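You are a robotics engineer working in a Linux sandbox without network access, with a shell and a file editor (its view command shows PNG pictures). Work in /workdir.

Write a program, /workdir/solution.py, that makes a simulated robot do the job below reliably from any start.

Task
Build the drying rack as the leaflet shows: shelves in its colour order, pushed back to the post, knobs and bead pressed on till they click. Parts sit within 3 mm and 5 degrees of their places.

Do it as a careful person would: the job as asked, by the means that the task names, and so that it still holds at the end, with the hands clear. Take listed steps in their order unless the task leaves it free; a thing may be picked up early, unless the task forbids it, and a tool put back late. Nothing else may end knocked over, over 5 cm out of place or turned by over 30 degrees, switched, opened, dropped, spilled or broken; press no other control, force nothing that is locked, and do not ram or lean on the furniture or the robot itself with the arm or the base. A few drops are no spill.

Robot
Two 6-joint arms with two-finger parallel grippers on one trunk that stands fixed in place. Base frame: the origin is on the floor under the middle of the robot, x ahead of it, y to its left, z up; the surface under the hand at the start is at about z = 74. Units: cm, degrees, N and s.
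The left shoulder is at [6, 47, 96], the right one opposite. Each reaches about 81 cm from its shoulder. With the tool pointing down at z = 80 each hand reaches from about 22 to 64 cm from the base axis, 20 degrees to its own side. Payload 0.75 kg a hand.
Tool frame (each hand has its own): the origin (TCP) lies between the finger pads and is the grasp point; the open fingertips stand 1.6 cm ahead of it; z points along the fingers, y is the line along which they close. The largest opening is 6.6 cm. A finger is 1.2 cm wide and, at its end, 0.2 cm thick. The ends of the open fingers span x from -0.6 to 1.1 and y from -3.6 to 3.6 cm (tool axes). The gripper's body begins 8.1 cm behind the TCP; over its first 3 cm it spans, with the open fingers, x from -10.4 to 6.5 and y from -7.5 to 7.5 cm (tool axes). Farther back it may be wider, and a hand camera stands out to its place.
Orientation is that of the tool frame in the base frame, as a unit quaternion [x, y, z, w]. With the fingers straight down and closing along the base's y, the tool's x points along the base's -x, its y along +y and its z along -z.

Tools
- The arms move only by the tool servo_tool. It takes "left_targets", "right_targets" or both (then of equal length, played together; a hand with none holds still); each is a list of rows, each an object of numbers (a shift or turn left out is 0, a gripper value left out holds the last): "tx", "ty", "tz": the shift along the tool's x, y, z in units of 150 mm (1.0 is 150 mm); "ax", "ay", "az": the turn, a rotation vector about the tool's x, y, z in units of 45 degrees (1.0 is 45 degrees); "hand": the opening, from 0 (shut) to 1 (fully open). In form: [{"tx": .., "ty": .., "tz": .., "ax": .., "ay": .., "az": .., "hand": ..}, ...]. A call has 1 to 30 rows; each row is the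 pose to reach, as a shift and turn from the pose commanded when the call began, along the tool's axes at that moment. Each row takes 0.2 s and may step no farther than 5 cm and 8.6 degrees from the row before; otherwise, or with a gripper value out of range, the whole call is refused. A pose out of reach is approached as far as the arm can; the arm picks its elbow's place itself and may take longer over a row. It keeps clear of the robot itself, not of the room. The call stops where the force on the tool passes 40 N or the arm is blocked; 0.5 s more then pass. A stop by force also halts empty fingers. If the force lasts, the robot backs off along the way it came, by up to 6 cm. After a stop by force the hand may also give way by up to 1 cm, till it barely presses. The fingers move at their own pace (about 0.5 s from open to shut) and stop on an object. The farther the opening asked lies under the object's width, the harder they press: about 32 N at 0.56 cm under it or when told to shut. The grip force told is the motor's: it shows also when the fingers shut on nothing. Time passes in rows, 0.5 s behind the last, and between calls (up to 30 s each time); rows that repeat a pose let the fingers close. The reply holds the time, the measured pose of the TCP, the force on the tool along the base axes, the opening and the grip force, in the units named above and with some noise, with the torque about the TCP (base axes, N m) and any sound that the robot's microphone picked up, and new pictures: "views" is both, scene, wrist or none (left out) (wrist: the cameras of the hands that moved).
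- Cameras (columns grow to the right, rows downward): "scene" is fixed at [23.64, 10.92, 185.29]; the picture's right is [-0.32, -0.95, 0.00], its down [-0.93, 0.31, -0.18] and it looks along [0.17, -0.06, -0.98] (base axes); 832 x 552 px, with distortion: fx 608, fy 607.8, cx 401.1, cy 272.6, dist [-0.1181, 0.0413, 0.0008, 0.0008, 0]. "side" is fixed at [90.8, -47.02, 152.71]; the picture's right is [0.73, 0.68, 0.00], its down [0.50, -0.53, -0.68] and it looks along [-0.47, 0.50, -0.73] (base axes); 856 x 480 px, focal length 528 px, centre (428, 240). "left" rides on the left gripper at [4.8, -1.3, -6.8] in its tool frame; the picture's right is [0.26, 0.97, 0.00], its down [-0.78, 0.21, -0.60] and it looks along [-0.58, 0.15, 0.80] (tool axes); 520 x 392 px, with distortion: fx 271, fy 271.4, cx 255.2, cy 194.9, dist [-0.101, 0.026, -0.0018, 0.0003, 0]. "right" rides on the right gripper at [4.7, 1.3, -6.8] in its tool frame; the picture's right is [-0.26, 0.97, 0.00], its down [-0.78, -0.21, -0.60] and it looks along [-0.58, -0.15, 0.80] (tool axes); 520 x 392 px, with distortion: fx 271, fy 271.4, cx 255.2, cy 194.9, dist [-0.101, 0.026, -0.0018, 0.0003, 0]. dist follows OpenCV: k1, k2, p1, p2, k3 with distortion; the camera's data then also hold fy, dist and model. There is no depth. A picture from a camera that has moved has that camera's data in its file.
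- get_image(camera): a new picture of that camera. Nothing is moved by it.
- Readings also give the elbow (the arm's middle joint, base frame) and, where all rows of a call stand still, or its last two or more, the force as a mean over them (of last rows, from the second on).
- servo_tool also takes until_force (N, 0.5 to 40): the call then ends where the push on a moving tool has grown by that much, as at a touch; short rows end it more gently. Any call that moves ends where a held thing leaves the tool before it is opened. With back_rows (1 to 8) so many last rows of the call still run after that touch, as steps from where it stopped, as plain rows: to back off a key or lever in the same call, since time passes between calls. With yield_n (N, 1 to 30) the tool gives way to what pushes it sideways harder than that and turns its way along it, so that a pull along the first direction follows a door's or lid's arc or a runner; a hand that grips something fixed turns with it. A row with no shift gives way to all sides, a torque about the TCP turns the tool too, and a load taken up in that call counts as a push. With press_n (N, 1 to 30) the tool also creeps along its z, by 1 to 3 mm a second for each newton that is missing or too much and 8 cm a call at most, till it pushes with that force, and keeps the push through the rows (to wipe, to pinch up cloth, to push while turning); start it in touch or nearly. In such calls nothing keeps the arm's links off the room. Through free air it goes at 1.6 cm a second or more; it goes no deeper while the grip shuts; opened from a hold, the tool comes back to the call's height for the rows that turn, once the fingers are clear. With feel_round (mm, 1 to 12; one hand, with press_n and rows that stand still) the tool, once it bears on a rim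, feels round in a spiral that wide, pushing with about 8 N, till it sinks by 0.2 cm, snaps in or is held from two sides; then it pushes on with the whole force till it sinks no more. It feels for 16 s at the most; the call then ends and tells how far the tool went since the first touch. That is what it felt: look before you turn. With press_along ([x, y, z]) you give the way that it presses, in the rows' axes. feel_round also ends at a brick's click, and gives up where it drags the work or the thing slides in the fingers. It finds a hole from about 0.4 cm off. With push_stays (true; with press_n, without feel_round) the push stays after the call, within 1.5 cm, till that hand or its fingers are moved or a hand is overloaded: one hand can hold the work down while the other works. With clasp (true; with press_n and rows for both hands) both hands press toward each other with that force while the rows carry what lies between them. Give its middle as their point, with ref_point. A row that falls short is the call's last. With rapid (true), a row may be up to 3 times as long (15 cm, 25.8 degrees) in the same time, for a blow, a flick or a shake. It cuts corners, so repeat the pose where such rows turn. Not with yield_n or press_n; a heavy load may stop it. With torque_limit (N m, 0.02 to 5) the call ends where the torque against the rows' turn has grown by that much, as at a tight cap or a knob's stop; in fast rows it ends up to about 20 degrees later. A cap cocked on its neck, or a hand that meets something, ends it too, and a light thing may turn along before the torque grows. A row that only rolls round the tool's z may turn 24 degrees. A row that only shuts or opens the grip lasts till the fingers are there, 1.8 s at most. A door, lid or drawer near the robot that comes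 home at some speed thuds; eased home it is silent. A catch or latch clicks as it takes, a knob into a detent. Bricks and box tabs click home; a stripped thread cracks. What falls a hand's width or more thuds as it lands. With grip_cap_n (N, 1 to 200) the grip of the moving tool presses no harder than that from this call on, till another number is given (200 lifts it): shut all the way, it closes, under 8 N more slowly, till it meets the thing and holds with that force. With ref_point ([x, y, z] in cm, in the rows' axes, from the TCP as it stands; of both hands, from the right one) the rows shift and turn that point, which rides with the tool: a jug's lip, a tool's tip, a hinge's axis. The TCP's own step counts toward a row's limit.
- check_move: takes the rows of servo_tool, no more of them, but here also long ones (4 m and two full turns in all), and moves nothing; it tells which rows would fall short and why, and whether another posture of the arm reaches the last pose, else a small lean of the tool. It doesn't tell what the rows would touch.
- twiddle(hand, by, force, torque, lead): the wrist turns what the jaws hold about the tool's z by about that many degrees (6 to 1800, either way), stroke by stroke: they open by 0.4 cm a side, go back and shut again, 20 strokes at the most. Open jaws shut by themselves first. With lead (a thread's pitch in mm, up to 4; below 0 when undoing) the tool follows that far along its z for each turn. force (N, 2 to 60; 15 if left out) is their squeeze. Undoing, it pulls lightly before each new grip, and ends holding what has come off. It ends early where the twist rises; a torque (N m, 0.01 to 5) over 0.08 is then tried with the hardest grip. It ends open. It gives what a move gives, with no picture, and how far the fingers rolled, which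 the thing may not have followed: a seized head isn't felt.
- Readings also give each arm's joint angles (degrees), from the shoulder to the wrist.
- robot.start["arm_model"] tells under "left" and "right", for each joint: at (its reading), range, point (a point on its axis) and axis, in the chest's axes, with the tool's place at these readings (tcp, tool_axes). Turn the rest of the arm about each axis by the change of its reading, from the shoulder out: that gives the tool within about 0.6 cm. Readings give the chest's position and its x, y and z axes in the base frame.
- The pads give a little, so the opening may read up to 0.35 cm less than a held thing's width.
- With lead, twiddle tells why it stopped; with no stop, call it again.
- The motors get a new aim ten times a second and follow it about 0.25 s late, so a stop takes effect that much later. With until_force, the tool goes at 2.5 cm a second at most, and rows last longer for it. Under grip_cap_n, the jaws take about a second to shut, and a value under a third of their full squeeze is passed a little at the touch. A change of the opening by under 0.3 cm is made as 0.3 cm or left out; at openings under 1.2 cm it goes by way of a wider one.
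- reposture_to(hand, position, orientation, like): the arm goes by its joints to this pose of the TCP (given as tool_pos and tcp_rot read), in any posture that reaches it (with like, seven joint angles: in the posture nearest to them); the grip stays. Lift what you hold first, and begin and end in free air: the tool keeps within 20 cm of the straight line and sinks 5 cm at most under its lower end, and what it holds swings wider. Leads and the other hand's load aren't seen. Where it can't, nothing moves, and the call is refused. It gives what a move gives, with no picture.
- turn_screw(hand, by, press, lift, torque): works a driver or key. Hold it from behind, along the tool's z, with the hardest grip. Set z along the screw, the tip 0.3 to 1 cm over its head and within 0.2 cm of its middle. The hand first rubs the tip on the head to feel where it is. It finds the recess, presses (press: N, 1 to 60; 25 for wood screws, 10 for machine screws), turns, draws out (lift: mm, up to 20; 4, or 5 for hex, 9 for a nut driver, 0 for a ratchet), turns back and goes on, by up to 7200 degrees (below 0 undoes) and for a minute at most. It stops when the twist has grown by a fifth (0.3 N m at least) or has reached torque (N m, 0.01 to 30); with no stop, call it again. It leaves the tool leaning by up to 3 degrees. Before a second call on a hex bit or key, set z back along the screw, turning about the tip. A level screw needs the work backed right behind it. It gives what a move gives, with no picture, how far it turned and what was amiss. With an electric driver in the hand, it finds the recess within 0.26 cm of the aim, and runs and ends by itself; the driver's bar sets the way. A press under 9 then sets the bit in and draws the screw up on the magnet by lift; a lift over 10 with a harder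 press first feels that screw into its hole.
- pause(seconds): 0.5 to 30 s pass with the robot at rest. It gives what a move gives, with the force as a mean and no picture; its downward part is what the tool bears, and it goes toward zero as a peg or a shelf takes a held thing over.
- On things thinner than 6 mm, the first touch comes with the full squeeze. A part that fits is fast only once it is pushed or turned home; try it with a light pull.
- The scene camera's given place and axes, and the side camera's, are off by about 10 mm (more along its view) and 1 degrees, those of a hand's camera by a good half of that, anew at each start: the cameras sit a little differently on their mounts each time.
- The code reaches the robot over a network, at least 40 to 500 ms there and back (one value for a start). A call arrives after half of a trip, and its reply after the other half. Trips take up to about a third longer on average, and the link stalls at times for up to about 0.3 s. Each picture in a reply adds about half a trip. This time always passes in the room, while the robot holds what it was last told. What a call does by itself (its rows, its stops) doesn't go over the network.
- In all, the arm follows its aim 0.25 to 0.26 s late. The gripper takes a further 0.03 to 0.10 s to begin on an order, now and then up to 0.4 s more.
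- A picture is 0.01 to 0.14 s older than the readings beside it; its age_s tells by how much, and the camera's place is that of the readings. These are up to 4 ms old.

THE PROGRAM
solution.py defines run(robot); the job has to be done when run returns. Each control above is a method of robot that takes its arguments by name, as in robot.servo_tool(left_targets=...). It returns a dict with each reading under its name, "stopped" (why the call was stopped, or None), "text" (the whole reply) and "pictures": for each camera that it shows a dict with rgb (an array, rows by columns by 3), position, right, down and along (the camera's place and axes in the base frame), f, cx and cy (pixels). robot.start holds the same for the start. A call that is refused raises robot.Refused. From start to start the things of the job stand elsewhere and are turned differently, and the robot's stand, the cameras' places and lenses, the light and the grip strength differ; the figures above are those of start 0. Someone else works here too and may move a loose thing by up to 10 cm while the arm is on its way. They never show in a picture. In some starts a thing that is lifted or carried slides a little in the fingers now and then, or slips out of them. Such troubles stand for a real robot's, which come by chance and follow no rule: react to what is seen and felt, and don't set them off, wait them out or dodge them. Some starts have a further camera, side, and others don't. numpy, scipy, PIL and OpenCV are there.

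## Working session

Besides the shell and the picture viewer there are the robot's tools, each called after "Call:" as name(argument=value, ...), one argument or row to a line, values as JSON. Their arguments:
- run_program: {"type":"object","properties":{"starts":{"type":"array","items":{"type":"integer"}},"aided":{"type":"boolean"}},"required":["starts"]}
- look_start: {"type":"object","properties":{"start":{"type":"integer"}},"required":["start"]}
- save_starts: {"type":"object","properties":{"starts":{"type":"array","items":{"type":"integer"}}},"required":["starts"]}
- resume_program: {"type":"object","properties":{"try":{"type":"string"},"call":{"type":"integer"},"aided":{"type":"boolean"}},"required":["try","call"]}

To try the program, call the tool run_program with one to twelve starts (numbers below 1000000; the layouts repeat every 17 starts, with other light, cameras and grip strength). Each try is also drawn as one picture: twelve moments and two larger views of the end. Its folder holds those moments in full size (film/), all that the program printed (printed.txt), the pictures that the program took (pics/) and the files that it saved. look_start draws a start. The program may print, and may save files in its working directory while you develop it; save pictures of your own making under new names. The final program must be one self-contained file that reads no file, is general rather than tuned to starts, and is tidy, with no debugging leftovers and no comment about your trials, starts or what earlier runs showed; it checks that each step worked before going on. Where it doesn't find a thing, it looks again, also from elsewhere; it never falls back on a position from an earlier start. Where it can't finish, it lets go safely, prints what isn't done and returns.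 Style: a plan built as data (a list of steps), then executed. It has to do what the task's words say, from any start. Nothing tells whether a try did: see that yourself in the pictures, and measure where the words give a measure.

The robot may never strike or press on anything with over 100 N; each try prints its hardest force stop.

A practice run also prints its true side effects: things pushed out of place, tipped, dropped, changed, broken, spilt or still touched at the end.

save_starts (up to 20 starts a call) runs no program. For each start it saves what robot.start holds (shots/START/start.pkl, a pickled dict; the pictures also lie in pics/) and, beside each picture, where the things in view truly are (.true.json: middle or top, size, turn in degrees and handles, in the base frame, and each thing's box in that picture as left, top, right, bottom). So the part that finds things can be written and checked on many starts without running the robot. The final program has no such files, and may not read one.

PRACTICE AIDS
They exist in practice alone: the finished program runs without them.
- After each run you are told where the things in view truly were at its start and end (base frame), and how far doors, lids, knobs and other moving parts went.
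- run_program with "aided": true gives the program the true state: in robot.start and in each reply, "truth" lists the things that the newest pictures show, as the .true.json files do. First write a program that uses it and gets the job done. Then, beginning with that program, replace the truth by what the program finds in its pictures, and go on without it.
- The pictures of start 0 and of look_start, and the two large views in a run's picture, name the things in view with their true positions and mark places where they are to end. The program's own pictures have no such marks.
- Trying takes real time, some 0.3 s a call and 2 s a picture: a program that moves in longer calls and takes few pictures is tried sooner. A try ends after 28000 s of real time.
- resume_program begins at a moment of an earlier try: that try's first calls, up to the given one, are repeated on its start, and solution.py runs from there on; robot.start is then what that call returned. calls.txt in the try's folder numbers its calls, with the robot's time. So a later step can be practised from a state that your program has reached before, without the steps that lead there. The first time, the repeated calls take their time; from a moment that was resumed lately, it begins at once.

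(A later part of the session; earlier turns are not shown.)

```bash
cd /workdir; cat src/e_parts.py src/f_belief.py src/g_space.py
```

```text
# ------------------------------------------------------------------ the kit
# The rack's frame is that of its base: x to the right, y to the back, z up from the base's top.

TABLE = 74.0
BOARD, BOARD_HALF = 0.6, (15.0, 16.5)
BASE = (8.8, 7.6, 2.0)
SLOT_X, SLOT_Y, POST_Y = 6.1, -0.8, 5.63
TENON, PANEL_TOP, EAR_HOLE, EAR_TOP = 1.6, 15.0, 18.2, 19.9
PLATE = 0.43
RAILS = [1.28 + 3.5 * level for level in range(4)]
POST = (0.595, 15.0)
POST_DEPTH = 1.8
ROD_HEAD, ROD_LENGTH, ROD_TIP = 1.7, 14.7, 1.0
SHELF_HALF, SHELF_HIGH, TONGUE_END, PEG_Y, PEG_TOP = 5.75, 0.82, -10.32, -8.84, 1.77
KNOB = (1.05, 0.9)
BEAD = (1.1, 1.0)


@dataclass
class Grip:
    """The tool's pose in a thing's frame, the width between the fingers, and how much it is disliked."""
    tool: np.ndarray
    width: float
    cost: float


@dataclass
class Kind:
    """What is known of a sort of thing; turns are the ways in which it is like itself."""
    shape: Shape
    boxes: Boxes
    grips: list = ()
    turns: list = (np.eye(4),)
    rests: list = (np.eye(4),)


def grips(point, across, way, width, tilts, cost=0.0, flips=(1, -1)):
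    """Pinches whose fingertips reach a point along a way, tilted about the line between them."""
    found = []
    for tilt in tilts:
        tip = np.array(point, float) - np.multiply(way, 0.49 * abs(math.sin(tilt * DEG)))
        for flip in flips:
            tool = frame(tip, rot(np.multiply(across, tilt * DEG)) @ way, np.multiply(across, flip))
            found.append(Grip(tool @ shift(-0.38, 0, -TIP), width, cost + (tilt / 45) ** 2))
    return found


SPINS = [turn(EZ, a * DEG) for a in range(0, 360, 15)]
LYING = turn(EX, 90 * DEG)
UPSIDE_DOWN = turn(EX, np.pi)


def base_kind():
    x, y, high = BASE
    a, b, front, back = SLOT_X - 0.483, SLOT_X + 0.483, SLOT_Y - 3.04, SLOT_Y + 3.04
    spans = [(-x, x, -y, front, -high, 0), (-x, x, back, y, -high, 0), (-a, a, front, back, -high, 0),
             (b, x, front, back, -high, 0), (-x, -b, front, back, -high, 0)]
    shape = Shape([box(*s) for s in spans], rims=[((0, POST_Y, 0), EZ, 0.615)])
    walls = [g for side in (-1, 1)
             for g in grips((side * (b + x) / 2, SLOT_Y, -0.85), EX, -EZ, x - b, range(-45, 46, 15))]
    return Kind(shape, Boxes.of((-x, x, -y, y, -high, 0)), walls, rests=[shift(z=high)])


def panel_kind(inward):
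    """A side panel whose rails lie toward +x (inward 1) or -x."""
    t, face = PLATE, inward * (PLATE + 0.8)
    ear = Solid([(a * (t - c), b * (1.6 - c), z) for a in (-1, 1) for b in (-1, 1)
                 for c, z in ((0, PANEL_TOP), (0, EAR_TOP - 0.2), (0.18, EAR_TOP))])
    rails = [Solid([(x, y, top - down) for x in (inward * t, face)
                    for y, down in ((-5.5, 0.7), (-5.5, 0.3), (-4.85, 0), (5.5, 0), (5.5, 0.7))]) for top in RAILS]
    plate, tenon = (-t, t, -5.5, 5.5, 0, PANEL_TOP), (-t, t, -2.98, 2.98, -TENON, 0)
    foot = Solid([(a * (t - c), b * (2.98 - c), z) for a in (-1, 1) for b in (-1, 1)
                  for c, z in ((0, 0), (0, 0.2 - TENON), (0.18, -TENON))])
    shape = Shape([box(*plate), foot, ear] + rails, rims=[((x, 0, EAR_HOLE), EX, 0.58) for x in (-t, t)])
    boxes = Boxes.of(plate, tenon, (-t, t, -1.6, 1.6, PANEL_TOP, EAR_TOP),
                     *[(inward * t, face, -5.5, 5.5, top - 0.7, top) for top in RAILS])
    return Kind(shape, boxes, grips((0, 0, EAR_HOLE - 1.9), EX, -EZ, 2 * t, range(-50, 51, 10)),
                rests=[shift(z=t) @ turn(EY, -inward * 90 * DEG)])


def post_kind():
    r, length = POST
    pinches = [g for deep, cost in ((2.4, 0.0), (1.2, 0.5))
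               for g in grips((0, 0, length - deep), EX, -EZ, 2 * r, range(0, 57, 8), cost)]
    return Kind(Shape([drum(r, 0, length, bevel=0.1)]), Boxes.of((-r, r, -r, r, 0, length)), pinches, SPINS,
                [shift(z=r) @ LYING])


def yoke_kind():
    a, b, h = SLOT_X - 0.5, SLOT_X + 0.5, PLATE
    spans = [(-8, 8, -2.6, -1.64, -h, h), (-8, 8, 1.64, 2.6, -h, h), (-a, a, -1.64, 1.64, -h, h),
             (b, 8, -1.64, 1.64, -h, h), (-8, -b, -1.64, 1.64, -h, h)]
    pinches = [g for x, cost in ((0, 0.0), (4.0, 0.8))
               for g in grips((x, 0, -h - 0.25), EY, -EZ, 5.2, range(-40, 41, 10), cost)]
    return Kind(Shape([box(*s) for s in spans]), Boxes.of((-8, 8, -2.6, 2.6, -h, h)), pinches,
                [np.eye(4), turn(EZ, np.pi), UPSIDE_DOWN, turn(EY, np.pi)], [shift(z=h)])


def rod_kind():
    """The rod lies along z, with the underside of its head at the origin."""
    shape = Shape([drum(1.095, -ROD_HEAD, 0, bevel=0.2), drum(0.495, 0, ROD_LENGTH - ROD_TIP),
                   drum(0.376, ROD_LENGTH - ROD_TIP, ROD_LENGTH, bevel=0.1)])
    boxes = Boxes.of((-1, 1, -1, 1, -ROD_HEAD, 0), (-0.47, 0.47, -0.47, 0.47, 0, ROD_LENGTH))
    return Kind(shape, boxes, grips((0, -0.7, -0.85), EX, -EY, 2.11, range(-50, 11, 10), flips=(1,)), SPINS,
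                [shift(z=1.1) @ turn(EX, 92.5 * DEG)])


def shelf_kind():
    w, l, h = 5.555, SHELF_HALF, SHELF_HIGH
    inner = l - 0.94
    back = Solid([(a * (w - dx), l - dy, z) for a in (-1, 1) for z in (0, h)
                  for dx, dy in ((0, 0.94), (0, 0.475), (0.41, 0))])
    outline = [(1.69, -l)] + [(0.94 + 0.75 * math.cos(a), TONGUE_END + 0.75 - 0.75 * math.sin(a))
                              for a in np.arange(4) * np.pi / 6]
    solids = [box(-w, w, -l, -inner, 0, h), back, box(-w, 0.97 - w, -inner, inner, 0, h),
              box(w - 0.97, w, -inner, inner, 0, h), drum(0.39, h, PEG_TOP, 0, PEG_Y),
              Solid([(a * x, y, z) for x, y in outline for a in (-1, 1) for z in (0, h)])]
    solids += [box(k * 1.71 - 0.54, k * 1.71 + 0.54, -inner, inner, 0, 0.33) for k in range(-2, 3)]
    boxes = Boxes.of((-w, w, -l, l, 0, h), (-1.69, 1.69, TONGUE_END, -l, 0, h),
                     (-0.39, 0.39, PEG_Y - 0.39, PEG_Y + 0.39, h, PEG_TOP))
    pinches = [g for y, cost in ((-8.8, 0.0), (-7.5, 0.1))
               for g in grips((0, y, 0.12), EX, -EZ, 3.38, (-16, -8, 0, 4, 8, 12, 16, 24, 32), cost)]
    return Kind(Shape(solids), boxes, pinches)


def knob_kind():
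    """The knob stands along z with its hole below."""
    r, h = KNOB
    pinches = (grips((0, 0, 0.4 - h), EX, -EZ, 2 * r, (0, 10, 20, 30, 40, 48))
               + grips((0, 0, h - 0.4), EX, EZ, 2 * r, (40, 50)))
    return Kind(Shape([drum(r, -h, h, bevel=0.2)]), Boxes.of((-r, r, -r, r, -h, h)), pinches, SPINS,
                [shift(z=h), shift(z=r) @ LYING, shift(z=h) @ UPSIDE_DOWN])


def bead_kind():
    """The bead's hole opens toward -z."""
    r, h = BEAD
    return Kind(Shape([drum(r, -h, h, bevel=0.2)], rims=[((0, 0, -h), EZ, 0.5)]), Boxes.of((-r, r, -r, r, -h, h)),
                grips((0, -0.42, 0.1), EX, -EY, 2 * r, (-45, 0, 20, 30, 38, 45)), SPINS,
                [shift(z=r) @ LYING, shift(z=h), shift(z=h) @ UPSIDE_DOWN])


def board_kind(side):
    """A board that the kit is laid out on, with the holders of its parts."""
    (w, l), x = BOARD_HALF, -12.5 * side
    span = (-w, w, -l, l, 0, BOARD)
    holders = [(x - 1.6, x + 1.6, 5.2, 14.8, 0, 2.2)] + {
        1: [(10, 13, 5, 8, 0, 2.0), (-0.5, 0.5, 11.3, 14.9, 0, 2.0), (6.5, 7.5, 11.3, 14.9, 0, 2.0)],
        -1: [(-5.2, -4.2, 10.4, 15.2, 0, 1.5), (0.2, 1.2, 10.4, 15.2, 0, 1.5), (-12.4, -10.6, 4.8, 7.4, 0, 0.95)]}[side]
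    return Kind(Shape([box(*span)]), Boxes.of(span, *holders))


COLOURS = ("blue", "green", "yellow", "red")
BOARDS = ("left board", "right board")
SHELF_KIND, KNOB_KIND = shelf_kind(), knob_kind()
KINDS = {"base": base_kind(), "left panel": panel_kind(1), "right panel": panel_kind(-1), "post": post_kind(),
         "yoke": yoke_kind(), "rod": rod_kind(), "bead": bead_kind(),
         "left board": board_kind(1), "right board": board_kind(-1),
         **{c + " shelf": SHELF_KIND for c in COLOURS}, **{c + " knob": KNOB_KIND for c in COLOURS}}
# ------------------------------------------------------------ what is where


def spread(cm, degrees):
    """Covariance of a pose from its standard deviations, each one number or three."""
    return np.diag(np.r_[np.ones(3) * cm, np.ones(3) * degrees * DEG] ** 2)


def twice(R):
    return np.kron(np.eye(2), R)


def lever(arm):
    """How the nudge of a frame shows at a point that rides with it, so far from its origin."""
    L = np.eye(6)
    L[:3, 3:] = -skew(arm)
    return L


class Belief:
    """A Kalman filter over the errors of both arms and the poses of cameras and things.

    Each camera and thing is a frame whose pose is kept relative to its parent: the room (None),
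    a hand or another thing.
    """

    JOINT_ERRORS = np.array([1.0, 1.3, 1.5, 1.8, 2.0, 1.8, 0.4]) * DEG
    BUILD_ERRORS = np.r_[[0.1] * 3, [0.3 * DEG] * 2, [0.2] * 3]
    DRIFT = np.r_[[0.06] * 3, [0.17 * DEG] * 3]

    def __init__(self):
        self.cov = np.zeros((0, 0))
        self.slots, self.local, self.parent, self.errors, self.joints = {}, {}, {}, {}, {}
        for hand in SIDE:
            sigma = np.r_[self.JOINT_ERRORS, self.BUILD_ERRORS, self.DRIFT]
            self.errors[hand] = np.zeros(len(sigma))
            self.reserve(hand, np.diag(sigma ** 2))

    def reserve(self, name, cov):
        if name not in self.slots:
            self.slots[name] = slice(len(self.cov), len(self.cov) + len(cov))
            self.cov = np.pad(self.cov, (0, len(cov)))
        slot = self.slots[name]
        self.cov[slot], self.cov[:, slot] = 0, 0
        self.cov[slot, slot] = cov

    def put(self, name, T, cov, parent=None):
        self.reserve(name, cov)
        self.local[name], self.parent[name] = T, parent

    def loosen(self, name, cov):
        """Allow for the thing having moved; cov is along its parent's axes."""
        self.cov[self.slots[name], self.slots[name]] += cov

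    def arm_moved(self, hand, q):
        """Take new joint readings; what the model of the errors leaves out fades with the way gone."""
        if hand in self.joints:
            kept = math.exp(-(norm((q - self.joints[hand]) * [1.5, 1.5, 1, 0.6, 0.8, 0.5]) / 0.9))
            stop = self.slots[hand].stop
            drift = slice(stop - 6, stop)
            self.errors[hand][-6:] *= kept
            self.cov[drift] *= kept
            self.cov[:, drift] *= kept
            self.cov[drift, drift] += np.diag(self.DRIFT ** 2) * (1 - kept * kept)
        self.joints[hand] = q

    def error_terms(self, hand, q):
        """How the errors turn the joints, and how the rest of them nudge the tool."""
        by_joint = np.c_[np.eye(6), np.eye(6)[2] * (math.sin(q[1] + q[2]) * 2 - 1.5)]
        T, rest = forward(hand, q), np.zeros((6, 14))
        rest[:3, :3], rest[3:, 3:5], rest[:3, 5:8], rest[:, 8:] = T[:3, :3], T[:3, :2], np.eye(3), np.eye(6)
        return by_joint, rest

    def reading_for(self, hand, T, near):
        """The joint readings at which the tool truly is at T, or None if it cannot get there."""
        by_joint, rest = self.error_terms(hand, near)
        errors = self.errors[hand]
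        q = inverse(hand, nudge(T, -rest @ errors[7:]), near)
        return None if q is None else q - by_joint @ errors[:7]

    def world(self, name):
        """The pose of a frame in the room, and its change with each number of the filter."""
        J = np.zeros((6, len(self.cov)))
        if name is None:
            return np.eye(4), J
        if name in SIDE:
            by_joint, rest = self.error_terms(name, self.joints[name])
            q = self.joints[name] + by_joint @ self.errors[name][:7]
            J[:, self.slots[name]] = np.c_[jacobian(name, q) @ by_joint, rest]
            return nudge(forward(name, q), rest @ self.errors[name][7:]), J
        P, J = self.world(self.parent[name])
        T = P @ self.local[name]
        J = lever(T[:3, 3] - P[:3, 3]) @ J
        J[:, self.slots[name]] += twice(P[:3, :3])
        return T, J

    def relative(self, origin, name):
        (A, JA), (B, JB) = self.world(origin), self.world(name)
        return inv(A) @ B, twice(A[:3, :3].T) @ (JB - lever(B[:3, 3] - A[:3, 3]) @ JA)

    def pose(self, name, origin=None):
        return self.relative(origin, name)[0]

    def doubt(self, name, origin=None):
        J = self.relative(origin, name)[1]
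        return J @ self.cov @ J.T

    def attach(self, name, parent):
        """From now on the thing rides with another parent."""
        T, J = self.relative(parent, name)
        change = np.eye(len(self.cov))
        change[self.slots[name]] = J
        self.cov = change @ self.cov @ change.T
        self.local[name], self.parent[name] = T, parent

    def learn(self, origin, name, information, pull):
        """Take a measurement of a relative pose: pull is its information times its offset from the belief."""
        J = self.relative(origin, name)[1]
        gain = self.cov @ J.T @ np.linalg.inv(np.eye(6) + information @ J @ self.cov @ J.T)
        self.cov -= gain @ information @ J @ self.cov
        self.cov = (self.cov + self.cov.T) / 2
        change = gain @ pull
        for key, slot in self.slots.items():
            if key in SIDE:
                self.errors[key] += change[slot]
            else:
                self.local[key] = nudge(self.local[key], change[slot])

    def assume(self, origin, name, T, cov):
        """Take it that the thing lies at T, as nearly as cov tells."""
        information = np.linalg.inv(cov)
        self.learn(origin, name, information, information @ offset(self.pose(name, origin), T))

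    def rides(self, name, other):
        """Whether the frame is the other one or rides with it."""
        return name == other or (name in self.parent and self.rides(self.parent[name], other))

    def holder(self, name):
        """The hand that the thing rides with, if any."""
        return next((hand for hand in SIDE if self.rides(name, hand)), None)
# ------------------------------------------------------- room for the arms

PLATFORM = 83.6
FURNITURE = Boxes.join([Boxes.of((18, 110, -90, 90, 60, TABLE)),
                        Boxes.of((-40, 18, -75, 75, 60, PLATFORM), margin=0.5),
                        Boxes.of((-22, -8, -6, 6, 83, 190), margin=1.0)])
POSTURE_LOW = np.array([-120, -70, 22, -168, 10, -171]) * DEG
POSTURE_HIGH = np.array([120, 67, 168, 168, 120, 171]) * DEG
SAFE_GAP = 2.0


def postures_for(hand, poses):
    """Joint angles for tool poses, and whether they keep well within the joints' ranges."""
    q, reached = solve(hand, np.asarray(poses))
    return q, reached & ((q > POSTURE_LOW) & (q < POSTURE_HIGH)).all(-1)


def posture(hand, T):
    q, good = postures_for(hand, T)
    return q if good else None


def line_postures(hand, poses):
    """The postures for lines of tool poses, and whether each can be had, following on those before it."""
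    q, good = postures_for(hand, poses)
    good[..., 1:] &= np.abs(np.diff(q, axis=-2)).max(-1) < 2.0
    return q, np.logical_and.accumulate(good, -1)


def strain(q):
    """How awkward postures are: nearly stretched, near a limit or with the wrist nearly straight."""
    slack = np.minimum(q - POSTURE_LOW, POSTURE_HIGH - q) / (np.array([20, 12, 28, 60, 25, 15]) * DEG)
    return np.maximum(1 - slack, 0) ** 2 @ [1, 1, 3, 1, 2, 1.5] + 0.15 * q[..., 3] ** 2


def arm_boxes(hand, q, opening):
    T = forward(hand, q)
    return Boxes.join([finger_boxes(opening).at(T), HAND_BODY.at(T), link_boxes(hand, [q])])


class Space:
    """What one arm has to keep clear of.

    The fingers may touch the things in touch; load is what rides with the tool, as boxes in its frame.
    """

    def __init__(self, hand, opening, obstacles, touch=(), load=None):
        self.hand, self.fingers, self.load = hand, finger_boxes(opening), load
        self.obstacles = Boxes.join(obstacles)
        self.all = Boxes.join([self.obstacles, *touch])

    def rooms(self, postures):
        """For each posture, how much room is left to the fingers, the hand's body, the links and the load."""
        poses = forward(self.hand, np.array(postures))
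        sets = [(self.fingers.at(poses), self.obstacles), (HAND_BODY.at(poses), self.all),
                (link_boxes(self.hand, postures), self.all)]
        if self.load is not None:
            sets.append((self.load.at(poses), self.all))
        return np.array([boxes.room(others).reshape(len(poses), -1).min(1) for boxes, others in sets])

    def room(self, postures):
        return self.rooms(postures).min(0)

    def route(self, start, goal):
        """Postures from start to goal, such that the straight joint moves between them are clear."""
        rng = np.random.default_rng(0)
        nodes = [start, goal] + [q for end in (start, goal) for q in self.ways_out(end)]
        ends = self.room([start, goal]) - 0.15
        for least, gain, more in ((SAFE_GAP, 0.12, 0), (SAFE_GAP, 0.12, 25), (1.4, 0.05, 25), (0.8, 0, 40)):
            for _ in range(more):
                q = start + (goal - start) * rng.uniform() + rng.normal(size=6) * [0.4, 0.3, 0.3, 0.3, 0.3, 0.5]
                nodes.append(np.clip(q - [0, 0.3, 0, 0, 0, 0], POSTURE_LOW, POSTURE_HIGH))
            free = nodes[:2] + [q for q, room in zip(nodes[2:], self.room(nodes[2:])) if room >= least]

            def clear(i, j):
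                size = joint_way(free[i], free[j])
                t = np.linspace(0, 1, int(size / 2.0) + 3)
                need = np.full(len(t), least)
                for node, way in ((i, t), (j, 1 - t)):
                    if node < 2:
                        need = np.minimum(need, ends[node] + gain * size * way)
                return (self.room(free[i] + t[:, None] * (free[j] - free[i])) >= need).all()

            path = shortest_path(joint_way(np.array(free)[:, None], np.array(free)) + 8, clear)
            if path:
                return [free[i] for i in path]
        return None

    def ways_out(self, q):
        """Postures above, behind and nearer to the shoulder than the given one."""
        T = forward(self.hand, q)
        inward, back = unit((shoulder(self.hand) - T[:3, 3]) * [1, 1, 0]), -T[:3, 2]
        steps = [EZ * 4, EZ * 10, EZ * 18 + inward * 5, back * 3, back * 7, back * 4 + EZ * 3, inward * 8 + EZ * 3,
                 inward * 3 + EZ * 4, inward * 16 + EZ * 12]
        found, good = postures_for(self.hand, moved(T, steps))
        raised = [np.clip(q + np.array([0, -a, a * b, 0, a * (1 - b), 0]) * DEG, POSTURE_LOW, POSTURE_HIGH)
                  for a, b in ((6, 0), (18, 0), (40, 0.4))]
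        return list(found[good]) + raised


def joint_way(a, b):
    """About how far the hand goes between two postures."""
    return np.linalg.norm((a - b) * [50, 50, 42, 22, 24, 15], axis=-1)


def shortest_path(lengths, clear=lambda i, j: True):
    """The shortest chain of nodes from the first to the second whose links are clear, tested as needed."""
    lengths, tested = np.array(lengths, float), set()
    while True:
        far, before = dijkstra(lengths, indices=0, return_predecessors=True)
        if not np.isfinite(far[1]):
            return None
        path = [1]
        while path[0]:
            path.insert(0, before[path[0]])
        for i, j in zip(path, path[1:]):
            if (i, j) not in tested:
                tested.add((i, j))
                if not clear(i, j):
                    lengths[i, j] = lengths[j, i] = np.inf
                    break
        else:
            return path
```

```bash
cd /workdir; cat src/h_arms.py src/i_eyes.py
```

```text
# ------------------------------------------------------------ moving the arms

STIFFNESS = np.array([130.0, 210.0, 220.0, 80.0, 120.0, 20.0]) * 100
PLAY = np.array([0.11, 1.05, 0.33, 0.12, 0.14, 0.14]) * DEG
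JITTER = np.array([0.06, 0.08, 0.12, 0.11, 0.14, 0.14]) * DEG
LOCK = 1.4 * DEG
FINGERTIP = np.array([0.38, 0, TIP])


class Trouble(Exception):
    """A step did not go as it should; it may be tried again."""


class Lead:
    """How far one arm's command is ahead of its joints.

    Friction holds a joint until the command leads it by its play. Lead and play are learnt from each free move.
    """

    def __init__(self):
        self.now, self.play = np.zeros(6), PLAY.copy()
        self.cov = np.zeros((6, 2, 2))
        self.cov[:, 1, 1] = (0.2 * PLAY) ** 2
        self.forget()

    def forget(self):
        self.now = np.zeros(6)
        self.cov[:, 0, 0], self.cov[:, 0, 1], self.cov[:, 1, 0] = (0.7 * DEG) ** 2, 0, 0

    def commands(self, q, targets, take_up):
        """The commands that take the joints through the targets, and the way each joint goes last."""
        lead, way, commands = np.clip(self.now, -1.4 * self.play, 1.4 * self.play), np.zeros(6), []
        if all(abs(target[1] - q[1]) < 0.012 * DEG for target in targets):
            lead[1] = np.clip(lead[1], -0.3 * DEG, 0.3 * DEG)
        for target in targets:
            moves = np.abs(target - q) > 0.012 * DEG
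            way = np.where(moves, np.sign(target - q), way)
            before, lead = lead, np.where(moves, way * self.play, lead)
            if take_up and abs(lead[1] - before[1]) > 0.8 * DEG:
                commands.append(q + before + 0.85 * (lead - before))
            q = np.where(moves, target, q)
            commands.append(q + lead)
        return commands, way

    def learn(self, way, travel):
        self.cov[:, 0, 0] += (0.02 * DEG) ** 2 + (0.008 * norm(travel)) ** 2
        self.cov[:, 1, 1] += (min(0.1 * norm(travel), 0.12) * PLAY) ** 2
        for j in np.flatnonzero(way):
            row = np.array([1.0, -way[j]])
            error = way[j] * self.play[j] - self.now[j]
            variance = row @ self.cov[j] @ row + JITTER[j] ** 2 * (1 + 20 * norm(travel))
            gain = self.cov[j] @ row / max(variance, error ** 2 / 6)
            change = gain * error
            self.cov[j] -= np.outer(gain, row @ self.cov[j])
            self.now[j] += change[0]
            self.play[j] = np.clip(self.play[j] + change[1], 0.5 * PLAY[j], 1.6 * PLAY[j])


class Arms:
    """Both arms, told where the tool is truly to be."""

    def __init__(self, robot, belief):
        self.robot, self.belief = robot, belief
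        self.lead = {hand: Lead() for hand in SIDE}
        self.opening = {}
        self.read(robot.start)

    def read(self, reply):
        self.reply = reply
        for hand in SIDE:
            self.read_tool(hand, tool_of(reply, hand), joints_of(reply, hand))
            self.opening[hand] = reply[hand + "_grip_width"]
        return reply

    def read_tool(self, hand, T, rough):
        q = inverse(hand, T, rough)
        q = rough if q is None or np.abs(q - rough).max() > 1.5 * DEG else q
        if hand in self.belief.joints:
            self.lead[hand].now -= q - self.belief.joints[hand]
        self.belief.arm_moved(hand, q)

    def tool(self, hand):
        return self.belief.pose(hand)

    def posture(self, hand):
        q = inverse(hand, self.tool(hand), self.belief.joints[hand])
        return self.belief.joints[hand] if q is None else q

    def play(self, targets, openings=None, free=True, hold=1):
        """Take the joints of one or both arms through target readings in one call, then hold for some rows."""
        arguments, rapid, ways = {}, False, {}
        before = dict(self.belief.joints)
        for hand, path in targets.items():
            lead = self.lead[hand]
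            commands, ways[hand] = lead.commands(before[hand], path, len(targets) == 1 and len(path) < 14)
            commands += commands[-1:] * hold
            poses = [forward(hand, q) for q in [before[hand] + lead.now] + commands]
            rapid |= any(cm > 4.9 or angle > 8.4 * DEG for cm, angle in map(gap, poses, poses[1:]))
            steps = [inv(poses[0]) @ T for T in poses[1:]]
            rows = [dict(zip(("tx", "ty", "tz", "ax", "ay", "az"), map(float, np.r_[D[:3, 3] / 15, w / (45 * DEG)])))
                    for D, w in zip(steps, unwrapped_turns(steps))]
            if openings and openings.get(hand) is not None:
                rows[0]["hand"] = float(np.clip(openings[hand] / OPEN, 0, 1))
            arguments[hand + "_targets"] = rows
            lead.now = commands[-1] - before[hand]
        if rapid:
            arguments["rapid"] = True
        try:
            reply = self.read(self.robot.servo_tool(**arguments))
        except self.robot.Refused as refusal:
            for hand in targets:
                self.lead[hand].forget()
            raise Trouble("the move was refused: %s" % refusal) from refusal
        for hand in targets:
            if reply["stopped"] or any(key.startswith(hand) and "reach" in key for key in reply):
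                self.lead[hand].forget()
            elif free:
                self.lead[hand].learn(ways[hand], np.abs(self.belief.joints[hand] - before[hand]))
        if reply["stopped"]:
            raise Trouble("the move was stopped: " + str(reply["stopped"]))
        return reply

    def reading(self, hand, T, near):
        q = self.belief.reading_for(hand, T, near)
        if q is None or (q < JOINT_LOW).any() or (q > JOINT_HIGH).any():
            raise Trouble("out of the %s arm's reach" % hand)
        return q

    def readings(self, hand, poses, point=None, axis=None):
        """The joint readings for tool poses.

        If only a point of the tool has to be exact, or an axis through it, the tool rather leans
        a little than stir the stiff shoulder.
        """
        found = [self.belief.joints[hand]]
        for T in poses:
            found.append(self.reading(hand, T, found[-1]))
        turns = [found[0][1] - q[1] for q in found[1:]]
        if point is not None and np.abs(turns).max() < LOCK:
            weights = np.eye(6)
            weights[3:, 3:] = 4 * np.eye(3) if axis is None else 8 * np.eye(3) - 7 * np.outer(axis, axis)
            for q, T, back in zip(found[1:], poses, turns):
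                J = weights @ lever(T[:3, :3] @ point) @ jacobian(hand, q)
                q += np.insert(np.linalg.lstsq(np.delete(J, 1, 1), -J[:, 1] * back, rcond=None)[0], 1, back)
        return found[1:]

    def follow(self, hand, postures, opening=None, pace=1.0):
        """Go through postures by straight joint moves, easing into and out of each."""
        path = []
        for a, b in zip(postures, postures[1:]):
            poses = forward(hand, np.linspace(a, b, 7))
            cm, angle = 6 * np.max(list(map(gap, poses, poses[1:])), axis=0)
            count = int(max(cm / 5.0, angle / (11 * DEG), np.abs(b - a).max() / (12 * DEG)) / pace) + 2
            t = np.arange(1, count + 1) / count
            path += [a + (b - a) * k for k in t - 0.08 * np.sin(2 * np.pi * t)]
        path = [self.reading(hand, forward(hand, q), q) for q in path]
        self.run(hand, path, opening, hold=2)

    def run(self, hand, path, opening=None, free=True, hold=1):
        """Play target readings, in as many calls as they need."""
        parts = np.array_split(np.array(path), (len(path) - 1) // 27 + 1)
        for k, part in enumerate(parts):
            last = k == len(parts) - 1
            self.play({hand: list(part)}, {hand: opening}, free and last, hold * last)

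    def line(self, hand, goal, step=2.0, opening=None, free=True, point=None):
        """Take the tool straight to a pose, so many cm a row."""
        start = self.tool(hand)
        cm, angle = gap(start, goal)
        count = int(max(cm / step, angle / (6 * DEG))) + 1
        poses = [blend(start, goal, (k + 1) / count) for k in range(count)]
        self.run(hand, self.readings(hand, poses, point), opening, free)

    def miss(self, hand, goal, point):
        """How far a point that rides with the tool is from where it would be at the goal."""
        return apply(goal, point) - apply(self.tool(hand), point)

    def settle(self, hand, goal, point, way, within, tries=3):
        """Correct the tool in free air until a point that rides with it lies on a line along a way."""
        for _ in range(tries):
            miss = self.miss(hand, goal, point)
            if norm(miss - 0.75 * way * (way @ miss)) < within:
                break
            self.line(hand, moved(goal, way * min(0.1, max(0.0, -way @ miss))), point=point)

    def pressing(self, hand, goal, point, force):
        """Target readings with which a point of the tool presses with a force once the tool is at the goal."""
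        q = self.readings(hand, [goal], point)[0]
        arm = goal[:3, :3] @ np.asarray(point, float)
        return q + jacobian(hand, q).T @ np.r_[force, np.cross(arm, force)] / STIFFNESS

    def grip(self, hand, opening):
        """Open or shut the fingers, and tell where they have stopped."""
        row = {"hand": float(np.clip(opening / OPEN, 0, 1))}
        self.read(self.robot.servo_tool(**{hand + "_targets": [row]}))
        return self.opening[hand]


def unwrapped_turns(steps):
    """Rotation vectors of the steps, each as near as may be to the one before."""
    last = np.zeros(3)
    for D in steps:
        w = rotvec(D[:3, :3])
        other = w * (1 - 2 * np.pi / max(norm(w), 1e-9))
        last = w if norm(w - last) <= norm(other - last) else other
        yield last
# ------------------------------------------------------------------- seeing

SURE, FAINT = 0.5, 0.38
SHIFTED = spread((0.7, 0.7, 0.15), (2, 2, 7))
SLIPPED = spread((0.9, 0.05, 1.1), (1.5, 8, 1.5))


class Eyes:
    """Fits the things' shapes to pictures and tells the belief."""

    def __init__(self, robot, belief, arms):
        self.robot, self.belief, self.arms = robot, belief, arms
        self.to_tool = {}
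        for camera, picture in robot.start["pictures"].items():
            if camera in SIDE:
                self.to_tool[camera] = inv(camera_pose(picture)) @ tool_of(robot.start, camera)
                mount = find_mount(camera, [(View(picture), arms.opening[camera])])[0]
                belief.put(camera + " camera", mount, spread((0.03, 0.03, 0.06), 0.25), camera)
            else:
                T = camera_pose(picture)
                axes = twice(T[:3, :3])
                belief.put(camera + " camera", T, axes @ spread((1.0, 1.0, 1.8), 1.0) @ axes.T)

    def picture(self, camera):
        picture = self.robot.get_image(camera=camera)["pictures"][camera]
        if camera in SIDE:
            self.arms.read_tool(camera, camera_pose(picture) @ self.to_tool[camera], self.belief.joints[camera])
        return View(picture)

    def screens(self, camera, name):
        """What may stand between a camera and a thing."""
        belief, found = self.belief, []
        back = inv(belief.pose(camera + " camera"))
        for hand in SIDE:
            if hand == camera:
                found += finger_screens(belief.local[hand + " camera"], self.arms.opening[hand])
            else:
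                found.append((arm_boxes(hand, self.arms.posture(hand), self.arms.opening[hand]), back, 0.1))
        return found + [(kind.shape, back @ belief.pose(other), -0.04) for other, kind in KINDS.items()
                        if other in belief.local and not belief.rides(other, name) and other not in BOARDS]

    def shape(self, name):
        """The thing's shape, with all that is joined to it."""
        return Group([(kind.shape, self.belief.pose(other, name)) for other, kind in KINDS.items()
                      if self.belief.rides(other, name)])

    def in_fingers(self, name, cov):
        """The covariance of a held thing's pose that comes of its moving about the fingertips."""
        arm = lever(self.belief.local[name][:3, 3] - FINGERTIP)
        return arm @ cov @ arm.T

    def look(self, camera, *names):
        """Take a picture, and tell which of the things it shows where they are thought to be, or near there."""
        view = self.picture(camera)
        return {name for name in names if self.see(camera, view, name)}

    def see(self, camera, view, name):
        """True if the thing is found, False if it is missing, None if too little of it can be seen."""
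        belief, eye = self.belief, camera + " camera"
        prior, doubt = belief.pose(name, eye), belief.doubt(name, eye)
        axes = twice(belief.pose(belief.parent[name], eye)[:3, :3])
        held = belief.parent[name] in SIDE
        slack = self.in_fingers(name, SLIPPED) if held else SHIFTED
        shape, screens, best = self.shape(name), self.screens(camera, name), None
        for cov in (doubt + spread(0.06, 0.5), doubt + axes @ slack @ axes.T):
            match = fit_shape(view, shape, prior, cov, screens)
            if match is not None and (best is None or match.support > best[0].support + 0.08):
                best = match, cov
            if best is None or best[0].support > SURE + (0.25 if held else 0.12):
                break
        if best is None:
            return None
        match, cov = best
        information, pull = self.measurement(view, match, prior, cov)
        surprise = pull @ np.linalg.lstsq(information + information @ doubt @ information, pull, rcond=1e-9)[0]
        trace("see", camera, name, view, match, prior, surprise)
        if match.support < (FAINT if surprise < 25 else SURE):
            return False
        if surprise > 25:
            belief.loosen(name, slack)
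        belief.learn(eye, name, information, pull)
        return True

    @staticmethod
    def measurement(view, match, prior, cov):
        """What a match tells, allowing for edges that a picture shows a little beside the shape's."""
        middle = match.points.mean(0)
        size, far = match.points.std(0).sum() * 0.8, norm(middle)
        blur = (0.012 + 0.25 * far / view.focal[0]) / size
        axes = lever(match.pose[:3, 3] - middle) @ twice(frame((0, 0, 0), middle, EY)[:3, :3])
        across = 0.008 + 0.0006 * far
        noise = axes @ spread((across, across, far * (blur + 0.001)), 0.08 + 0.6 * blur / DEG) @ axes.T
        damp = np.linalg.inv(np.eye(6) + match.information @ noise)
        pull = (match.information + np.linalg.inv(cov)) @ offset(prior, match.pose)
        return damp @ match.information, damp @ pull


def trace(*what):
    pass
```

```bash
cd /workdir; cat src/k_hands.py
```

```text
# ------------------------------------------------------- taking and carrying

REST = np.array([30, -18, 112, 0, 80, 0]) * DEG
ASIDE = np.array([88, -16, 112, 0, 80, 0]) * DEG
HOVER = 5.5
SPARE = 1.3
LIFT = 3.0
AWKWARD = 5.0
FLAT = spread((50, 50, 0.03), (0.1, 0.1, 500))


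@dataclass
class Hold:
    """How a thing is taken: by which hand and grip, turned how where it lies and where it goes."""
    name: str
    hand: str
    grip: Grip
    take: np.ndarray
    put: np.ndarray


def backed(T, cm):
    return T @ shift(z=-cm)


def lifted(T):
    return [T, moved(T, EZ * LIFT)]


class Hands:
    """Moves that any step needs: getting about, looking, taking and letting go."""

    def __init__(self, robot):
        self.belief = Belief()
        self.arms = Arms(robot, self.belief)
        self.eyes = Eyes(robot, self.belief, self.arms)
        self.fixed = [FURNITURE]
        self.reserved = Boxes.of()
        self.holds = {}

    def things(self):
        return [name for name in KINDS if name in self.belief.local]

    def boxes(self, name, origin=None):
        return KINDS[name].boxes.at(self.belief.pose(name, origin))

    def held(self, hand):
        return [name for name in self.things() if self.belief.holder(name) == hand]

    def arm(self, hand):
        return Boxes.join([arm_boxes(hand, self.arms.posture(hand), self.arms.opening[hand])]
                          + [self.boxes(name) for name in self.held(hand)])

    def space(self, hand, opening, touch=(), without=(), more=(), alone=False):
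        """What the arm has to keep clear of; alone leaves out the other arm and what either holds."""
        lying = [n for n in self.things() if not self.belief.holder(n) and n not in (*touch, *without)]
        obstacles = self.fixed + [self.boxes(n) for n in lying] + list(more) + ([] if alone else [self.arm(OTHER[hand])])
        load = [] if alone else [self.boxes(n, hand) for n in self.held(hand)]
        return Space(hand, opening, obstacles, [self.boxes(n) for n in touch], Boxes.join(load) if load else None)

    def go(self, hand, q, opening=None):
        """Take the arm to a posture along a clear route."""
        if q is None:
            raise Trouble("out of the %s arm's reach" % hand)
        start = self.arms.posture(hand)
        if joint_way(start, q) < 0.5 and opening is None:
            return
        width = max(self.arms.opening[hand], opening or 0)
        route = self.space(hand, width).route(start, q)
        if route is None and not self.held(OTHER[hand]) and not self.resting(OTHER[hand]):
            self.rest(OTHER[hand])
            route = self.space(hand, width).route(start, q)
        if route is None:
            raise Trouble("no clear way for the %s arm" % hand)
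        self.arms.follow(hand, route, opening, 0.8 if self.held(hand) else 1.2)

    def travel(self, hand, goal, opening=None):
        self.go(hand, posture(hand, goal), opening)

    def rest(self, hand, where=REST):
        self.go(hand, where * [-SIDE[hand], 1, 1, 1, 1, 1])

    def resting(self, hand):
        return any(joint_way(self.arms.posture(hand), q * [-SIDE[hand], 1, 1, 1, 1, 1]) < 4 for q in (REST, ASIDE))

    def sweep(self, hand, poses, opening):
        """The room that an arm takes up at some tool poses."""
        postures = [posture(hand, T) for T in poses]
        return Boxes.join([arm_boxes(hand, q, opening) for q in postures if q is not None])

    def make_way(self, hand, poses):
        """Put the other arm to rest if it stands where this one is to work."""
        if not self.held(OTHER[hand]) and self.arm(OTHER[hand]).room(self.sweep(hand, poses, OPEN)).min() < 2.5:
            self.rest(OTHER[hand])

    def viewpoints(self, hand, points, far, way=None, avoid=(), screens=()):
        """Postures from which the hand's camera sees the points, the best first.

        The first points count most; way is the wanted line of sight.
        """
        points = np.reshape(points, (-1, 3))
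        middle, mount = points.mean(0), self.belief.local[hand + " camera"]
        outward = math.atan2(*(middle - shoulder(hand))[1::-1])
        sight = mount[:3, :3] @ unit([0, -0.3, 1])
        leans = [(0, 0), (20, 180)] + [(tilt, swing) for tilt in (20, 40, 60) for swing in (-50, -25, 0, 25, 50)]
        tilt, swing, roll, cm = np.array([(*lean, roll, cm) for lean in leans for roll in range(0, 360, 20)
                                          for cm in (far, far * 1.3)]).T
        R = about(2, outward + swing * DEG) @ about(1, np.pi - tilt * DEG) @ about(2, roll * DEG)
        found, good = postures_for(hand, pose(middle - R @ mount[:3, 3] - R @ sight * cm[:, None], R))
        costs = 0.5 * strain(found) + joint_way(self.arms.posture(hand), found) / 60 + (cm > far) * 0.4
        costs += 0 if way is None else 6 * (1 - R @ sight @ unit(way))
        order = np.argsort(costs[good])[:160]
        found, costs = found[good][order], costs[good][order]
        if not len(found):
            return []
        room = self.space(hand, OPEN, more=avoid).room(found)
        blocks = Boxes.join([self.boxes(n) for n in self.things() if n not in BOARDS
                             and self.belief.holder(n) is None] + list(screens))
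        good = []
        for cost, q, left in zip(costs, found, room):
            if left >= SAFE_GAP:
                T = forward(hand, q)
                eye = apply(T, mount[:3, 3])
                near = points + unit(eye - points) * 0.6
                hidden = Boxes.join([blocks, finger_boxes(OPEN - 1).at(T), finger_boxes(OPEN).at(T)]).hides(eye, near, -0.05)
                seen = apply(inv(T @ mount), points)
                hidden |= (np.abs(seen[:, :2]) > seen[:, 2:] * [0.85, 0.66]).any(1)
                lost = np.average(hidden, weights=1 / (1.0 + np.arange(len(points))))
                if lost < 0.6:
                    good.append((cost + 8 * lost, q))
        return [q for _, q in sorted(good, key=lambda item: item[0])]

    def watch(self, hand, points, far=18, way=None, avoid=(), screens=()):
        """Take the hand's camera to where it sees the points; False if there is no such place."""
        for q in self.viewpoints(hand, points, far, way, avoid, screens)[:2]:
            try:
                self.go(hand, q, OPEN)
                return True
            except Trouble as trouble:
                trace("note", str(trouble))
        return False

    @staticmethod
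    def rate(space, tools):
        """How much each line of tool poses is disliked, without bound if it cannot be had; it is entered at its first."""
        _, across, down = np.moveaxis(tools[..., 0, 2, :3], -1, 0)
        postures, good = line_postures(space.hand, np.concatenate([backed(tools[..., :1, :, :], HOVER * 0.8), tools], -3))
        strains = strain(postures)
        costs = strains[..., 1] + 0.4 * strains.max(-1) + 6 * np.abs(across)
        good = good[..., -1] & (np.abs(across) < 0.5) & (down < -0.4)
        if good.any():
            rooms = space.rooms(postures[good].reshape(-1, 6)).reshape(3, good.sum(), -1).min(2)
            costs[good] += 2 * np.maximum(0.1 - rooms[0], 0) + 1.2 * np.maximum(1.6 - rooms[1:].min(0), 0) ** 2
            good[good] = rooms.min(0) > 0
        return np.where(good, costs, np.inf)

    def options(self, name, path, hands=tuple(SIDE), more=(), without=()):
        """The ways to hold a thing at path[0] and along the other poses: cost and turn by hand and grip."""
        kind, found = KINDS[name], {}
        opening = min(OPEN, max(grip.width for grip in kind.grips) + SPARE)
        tools = np.array(path) @ (np.array(kind.turns) @ np.array([[grip.tool] for grip in kind.grips]))[:, :, None]
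        for hand in hands:
            space = self.space(hand, opening, without=[name, *without], more=more, alone=True)
            space.all = Boxes.join([space.all, kind.boxes.at(path[0])])
            for number, costs in enumerate(self.rate(space, tools)):
                if np.isfinite(costs.min()):
                    found[hand, number] = costs.min() + kind.grips[number].cost / 2, kind.turns[costs.argmin()]
        return found

    def ground(self, points):
        """The height of the table or board under each point."""
        on = [(np.abs(apply(inv(self.belief.pose(n)), points)[..., :2]) < BOARD_HALF).all(-1)
              for n in BOARDS if n in self.belief.local]
        return TABLE + BOARD * np.any(on, axis=0)

    def spots(self, name):
        """Poses in which the thing can be set down, clear of all else and near to either hand."""
        kind, found = KINDS[name], []
        others = Boxes.join(self.fixed[1:] + [self.reserved] + [self.boxes(n)[int(n in BOARDS):] for n in self.things()
                                                                if not self.belief.rides(n, name)])
        grid = np.array([(x, y, 0) for x in np.arange(30, 58, 2.0) for y in np.arange(-50, 51, 2.0)])
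        outline = kind.shape.corners - kind.shape.centre
        for rest in kind.rests:
            spins = len(kind.turns) > 4 and abs(rest[2, 2]) > 0.9
            for R in [turn(EZ, a * DEG) @ rest for a in range(0, 1 if spins else 360, 45)]:
                under = self.ground(grid[:, None] + (outline + unit(outline) * 0.8) @ R[:3, :3].T)
                middle = apply(R, kind.shape.centre) * [1, 1, 0]
                poses = np.array([moved(R, p - middle + EZ * z) for p, z in zip(grid, under[:, 0])])
                room = kind.boxes.at(poses).room(others).reshape(len(poses), -1).min(1)
                for side in SIDE.values():
                    cost = np.linalg.norm(grid - [40, 16 * side, 0], axis=1) - 6 * room
                    cost[(room < 0.8) | (np.ptp(under, axis=1) > 0)] = np.inf
                    found += [poses[cost.argmin()]] if np.isfinite(cost.min()) else []
        return found

    def choose(self, name, path, hands=tuple(SIDE), more=()):
        """How to take a thing toward path[0], and where to set it down on the way if one hold will not do."""
        places = [self.belief.pose(name), None]
        options = [self.options(name, lifted(places[0])), self.options(name, path, hands, more)]

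        def best(i, j):
            return min([(options[i][key][0] + options[j][key][0], key) for key in options[i] if key in options[j]],
                       default=(np.inf, None))

        if best(0, 1)[0] > AWKWARD and options[0] and options[1]:
            places += self.spots(name)
            options += [self.options(name, lifted(T)) for T in places[2:]]
        stops = shortest_path([[best(i, j)[0] + AWKWARD * 0.7 for j in range(len(places))] for i in range(len(places))])
        if stops is None:
            raise Trouble("no hand can take the %s to its place (%d, %d)" % (name, len(options[0]), len(options[1])))
        hand, number = key = best(0, stops[1])[1]
        take, put = options[0][key][1], options[stops[1]][key][1]
        trace("note", "choice %s %s cost %.1f grip %d stops %d" % (name, hand, best(0, stops[1])[0], number, len(stops)))
        return Hold(name, hand, KINDS[name].grips[number], take, put @ inv(take)), places[stops[1]]

    def take(self, hold):
        """Bring the fingers to a thing, by sight, and shut them on it."""
        name, hand, arms, width = hold.name, hold.hand, self.arms, hold.grip.width

        def goal():
            return self.belief.pose(name) @ hold.take @ hold.grip.tool

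        self.make_way(hand, [goal(), backed(goal(), HOVER)])
        for _ in range(3):
            before = goal()
            self.travel(hand, backed(before, HOVER * 0.8), OPEN)
            if not self.eyes.look(hand, name):
                raise Missing(name)
            if gap(before, goal())[0] < 1.2 and gap(before, goal())[1] < 10 * DEG:
                break
        arms.line(hand, backed(goal(), 3.0), 0.9, min(OPEN, width + self.spare(name)))
        arms.line(hand, backed(goal(), 1.7), 0.7, point=FINGERTIP)
        arms.settle(hand, backed(goal(), 1.6), FINGERTIP, goal()[:3, 2], 0.1)
        arms.line(hand, goal(), 0.6, free=False, point=FINGERTIP)
        trace("miss", "take", arms.miss(hand, goal(), FINGERTIP))
        if 0.35 < norm(arms.miss(hand, goal(), FINGERTIP)) < 0.8:
            arms.line(hand, goal(), 0.3, free=False, point=FINGERTIP)
        if norm(arms.miss(hand, goal(), FINGERTIP)) > 0.45:
            arms.line(hand, backed(goal(), HOVER * 0.8), free=False)
            self.belief.loosen(name, SHIFTED / 4)
            raise Trouble("the fingers did not get down to the " + name)
        arms.settle(hand, goal(), FINGERTIP, goal()[:3, 2], 0.12, 1)
        found = arms.grip(hand, 0)
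        trace("note", "grip %s %.2f for %.2f, force %s" % (name, found, width, arms.reply[hand + "_gripper_force"]))
        if not width - 0.6 < found < width + 0.3:
            arms.grip(hand, width + self.spare(name))
            arms.line(hand, backed(arms.tool(hand), HOVER * 0.8))
            self.belief.loosen(name, SHIFTED)
            raise Trouble("the fingers did not shut on the %s as they should" % name)
        self.holds[name] = hold
        self.belief.attach(name, hand)
        self.belief.loosen(name, self.eyes.in_fingers(name, spread((0.03, 0.1, 0.03), (1.0, 0.7, 1.0))))
        self.centre_in_fingers(name, inv(hold.take @ hold.grip.tool))

    @staticmethod
    def spare(name):
        return 0.55 if name == "base" else SPARE

    def centre_in_fingers(self, name, planned):
        """Shut fingers have the thing midway between them, with its faces along theirs."""
        belief = self.belief
        now = belief.local[name]
        rows = lever(FINGERTIP - now[:3, 3])
        d = rows @ offset(now, planned)
        information = np.diag([0, 1 / 0.03 ** 2, 0, 1 / (0.8 * DEG) ** 2, 0, 1 / (0.8 * DEG) ** 2])
        belief.learn(belief.parent[name], name, rows.T @ information @ rows, rows.T @ information @ d)

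    def lift(self, hold):
        """Raise a thing clear of where it lay, and see how it sits in the fingers."""
        height = self.belief.pose(hold.name)[2, 3] + LIFT
        for _ in range(3):
            rise = height - self.belief.pose(hold.name)[2, 3]
            if rise < 0.6:
                break
            self.arms.line(hold.hand, moved(self.arms.tool(hold.hand), EZ * rise), 0.8, free=False)
            self.eyes.look(hold.hand, hold.name)

    def set_down(self, hold, place):
        """Put a held thing down on the table or a board."""
        hand = hold.hand

        def goal(high):
            return moved(place @ hold.put @ inv(self.belief.local[hold.name]), EZ * high)

        self.make_way(hand, [goal(0), goal(LIFT)])
        self.travel(hand, goal(LIFT))
        self.eyes.look(hand, hold.name)
        self.arms.line(hand, goal(0.8), 0.8)
        self.arms.line(hand, goal(-0.15), 0.3, free=False)
        self.let_go(hold)
        self.belief.loosen(hold.name, spread(0.3, 5))
        self.belief.assume(None, hold.name, place @ hold.put, FLAT)
        self.arms.grip(hand, OPEN)
        if not self.eyes.look(hand, hold.name):
            raise Missing(hold.name)

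    def poke(self, name, point, way, depth):
        """Push a thing along a way with the shut fingers, until a point of it has gone so far."""
        tools = np.array([frame((0, 0, 0), math.sin(tilt) * heading(swing) - math.cos(tilt) * EZ, flip * heading(swing + np.pi / 2))
                          for tilt in np.arange(0, 61, 10) * DEG for swing in np.arange(24) * 15 * DEG for flip in (1, -1)])
        tools = tools[(tools[:, :3, 2] @ way > 0.4) & (np.abs(tools[:, :3, 1] @ way) < 0.4)]
        corners = np.array([finger_point(1, 0, edge) for edge in (0, 1)])
        tips = corners[(way @ tools[:, :3, :3] @ corners.T).argmax(1)]
        tools[:, :3, 3] = -np.einsum("nij,nj->ni", tools[:, :3, :3], tips)

        def lines(shorts):
            return np.stack([moved(tools, apply(self.belief.pose(name), point) - way * d) for d in shorts], 1)

        riders = [other for other in self.things() if self.belief.rides(other, name)]
        costs = {hand: self.rate(self.space(hand, 0, touch=riders, alone=True), lines([1.5, 0])) + 0.05 * joint_way(
            self.arms.posture(hand), postures_for(hand, lines([0])[:, 0])[0]) for hand in SIDE if not self.held(hand)}
        hand = min(costs, key=lambda key: costs[key].min())
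        best = costs[hand].argmin()
        if not np.isfinite(costs[hand][best]):
            raise Trouble("no hand can push the " + name)
        start = lines([2.5])[best, 0]
        self.make_way(hand, [start, backed(start, HOVER)])
        self.travel(hand, moved(start, EZ * 1.5), OPEN)
        self.eyes.look(hand, name)
        self.arms.grip(hand, 0)
        start, near, end = lines([2.5, 0.6, -depth])[best]
        self.arms.line(hand, start, 0.8)
        self.arms.line(hand, near, 0.6, point=tips[best])
        self.arms.line(hand, end, 0.25, free=False, point=tips[best])
        trace("miss", "poke", self.arms.miss(hand, end, tips[best]))
        self.arms.line(hand, moved(start, EZ * 1.5), 0.8, free=False)
        self.arms.grip(hand, OPEN)
        return hand

    def let_go(self, hold, parent=None):
        """Open the fingers and draw them back."""
        name, hand = hold.name, hold.hand
        del self.holds[name]
        self.belief.attach(name, parent)
        self.belief.loosen(name, spread(0.08, 1.0))
        self.arms.grip(hand, min(OPEN, self.arms.opening[hand] + self.spare(name) + 0.1))
        self.arms.line(hand, backed(self.arms.tool(hand), HOVER * 0.75), 1.0, free=False)


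class Missing(Trouble):
    """A thing is not where it was thought to be."""

    def __init__(self, name):
        super().__init__("the %s is not where it was" % name)
        self.name = name
```

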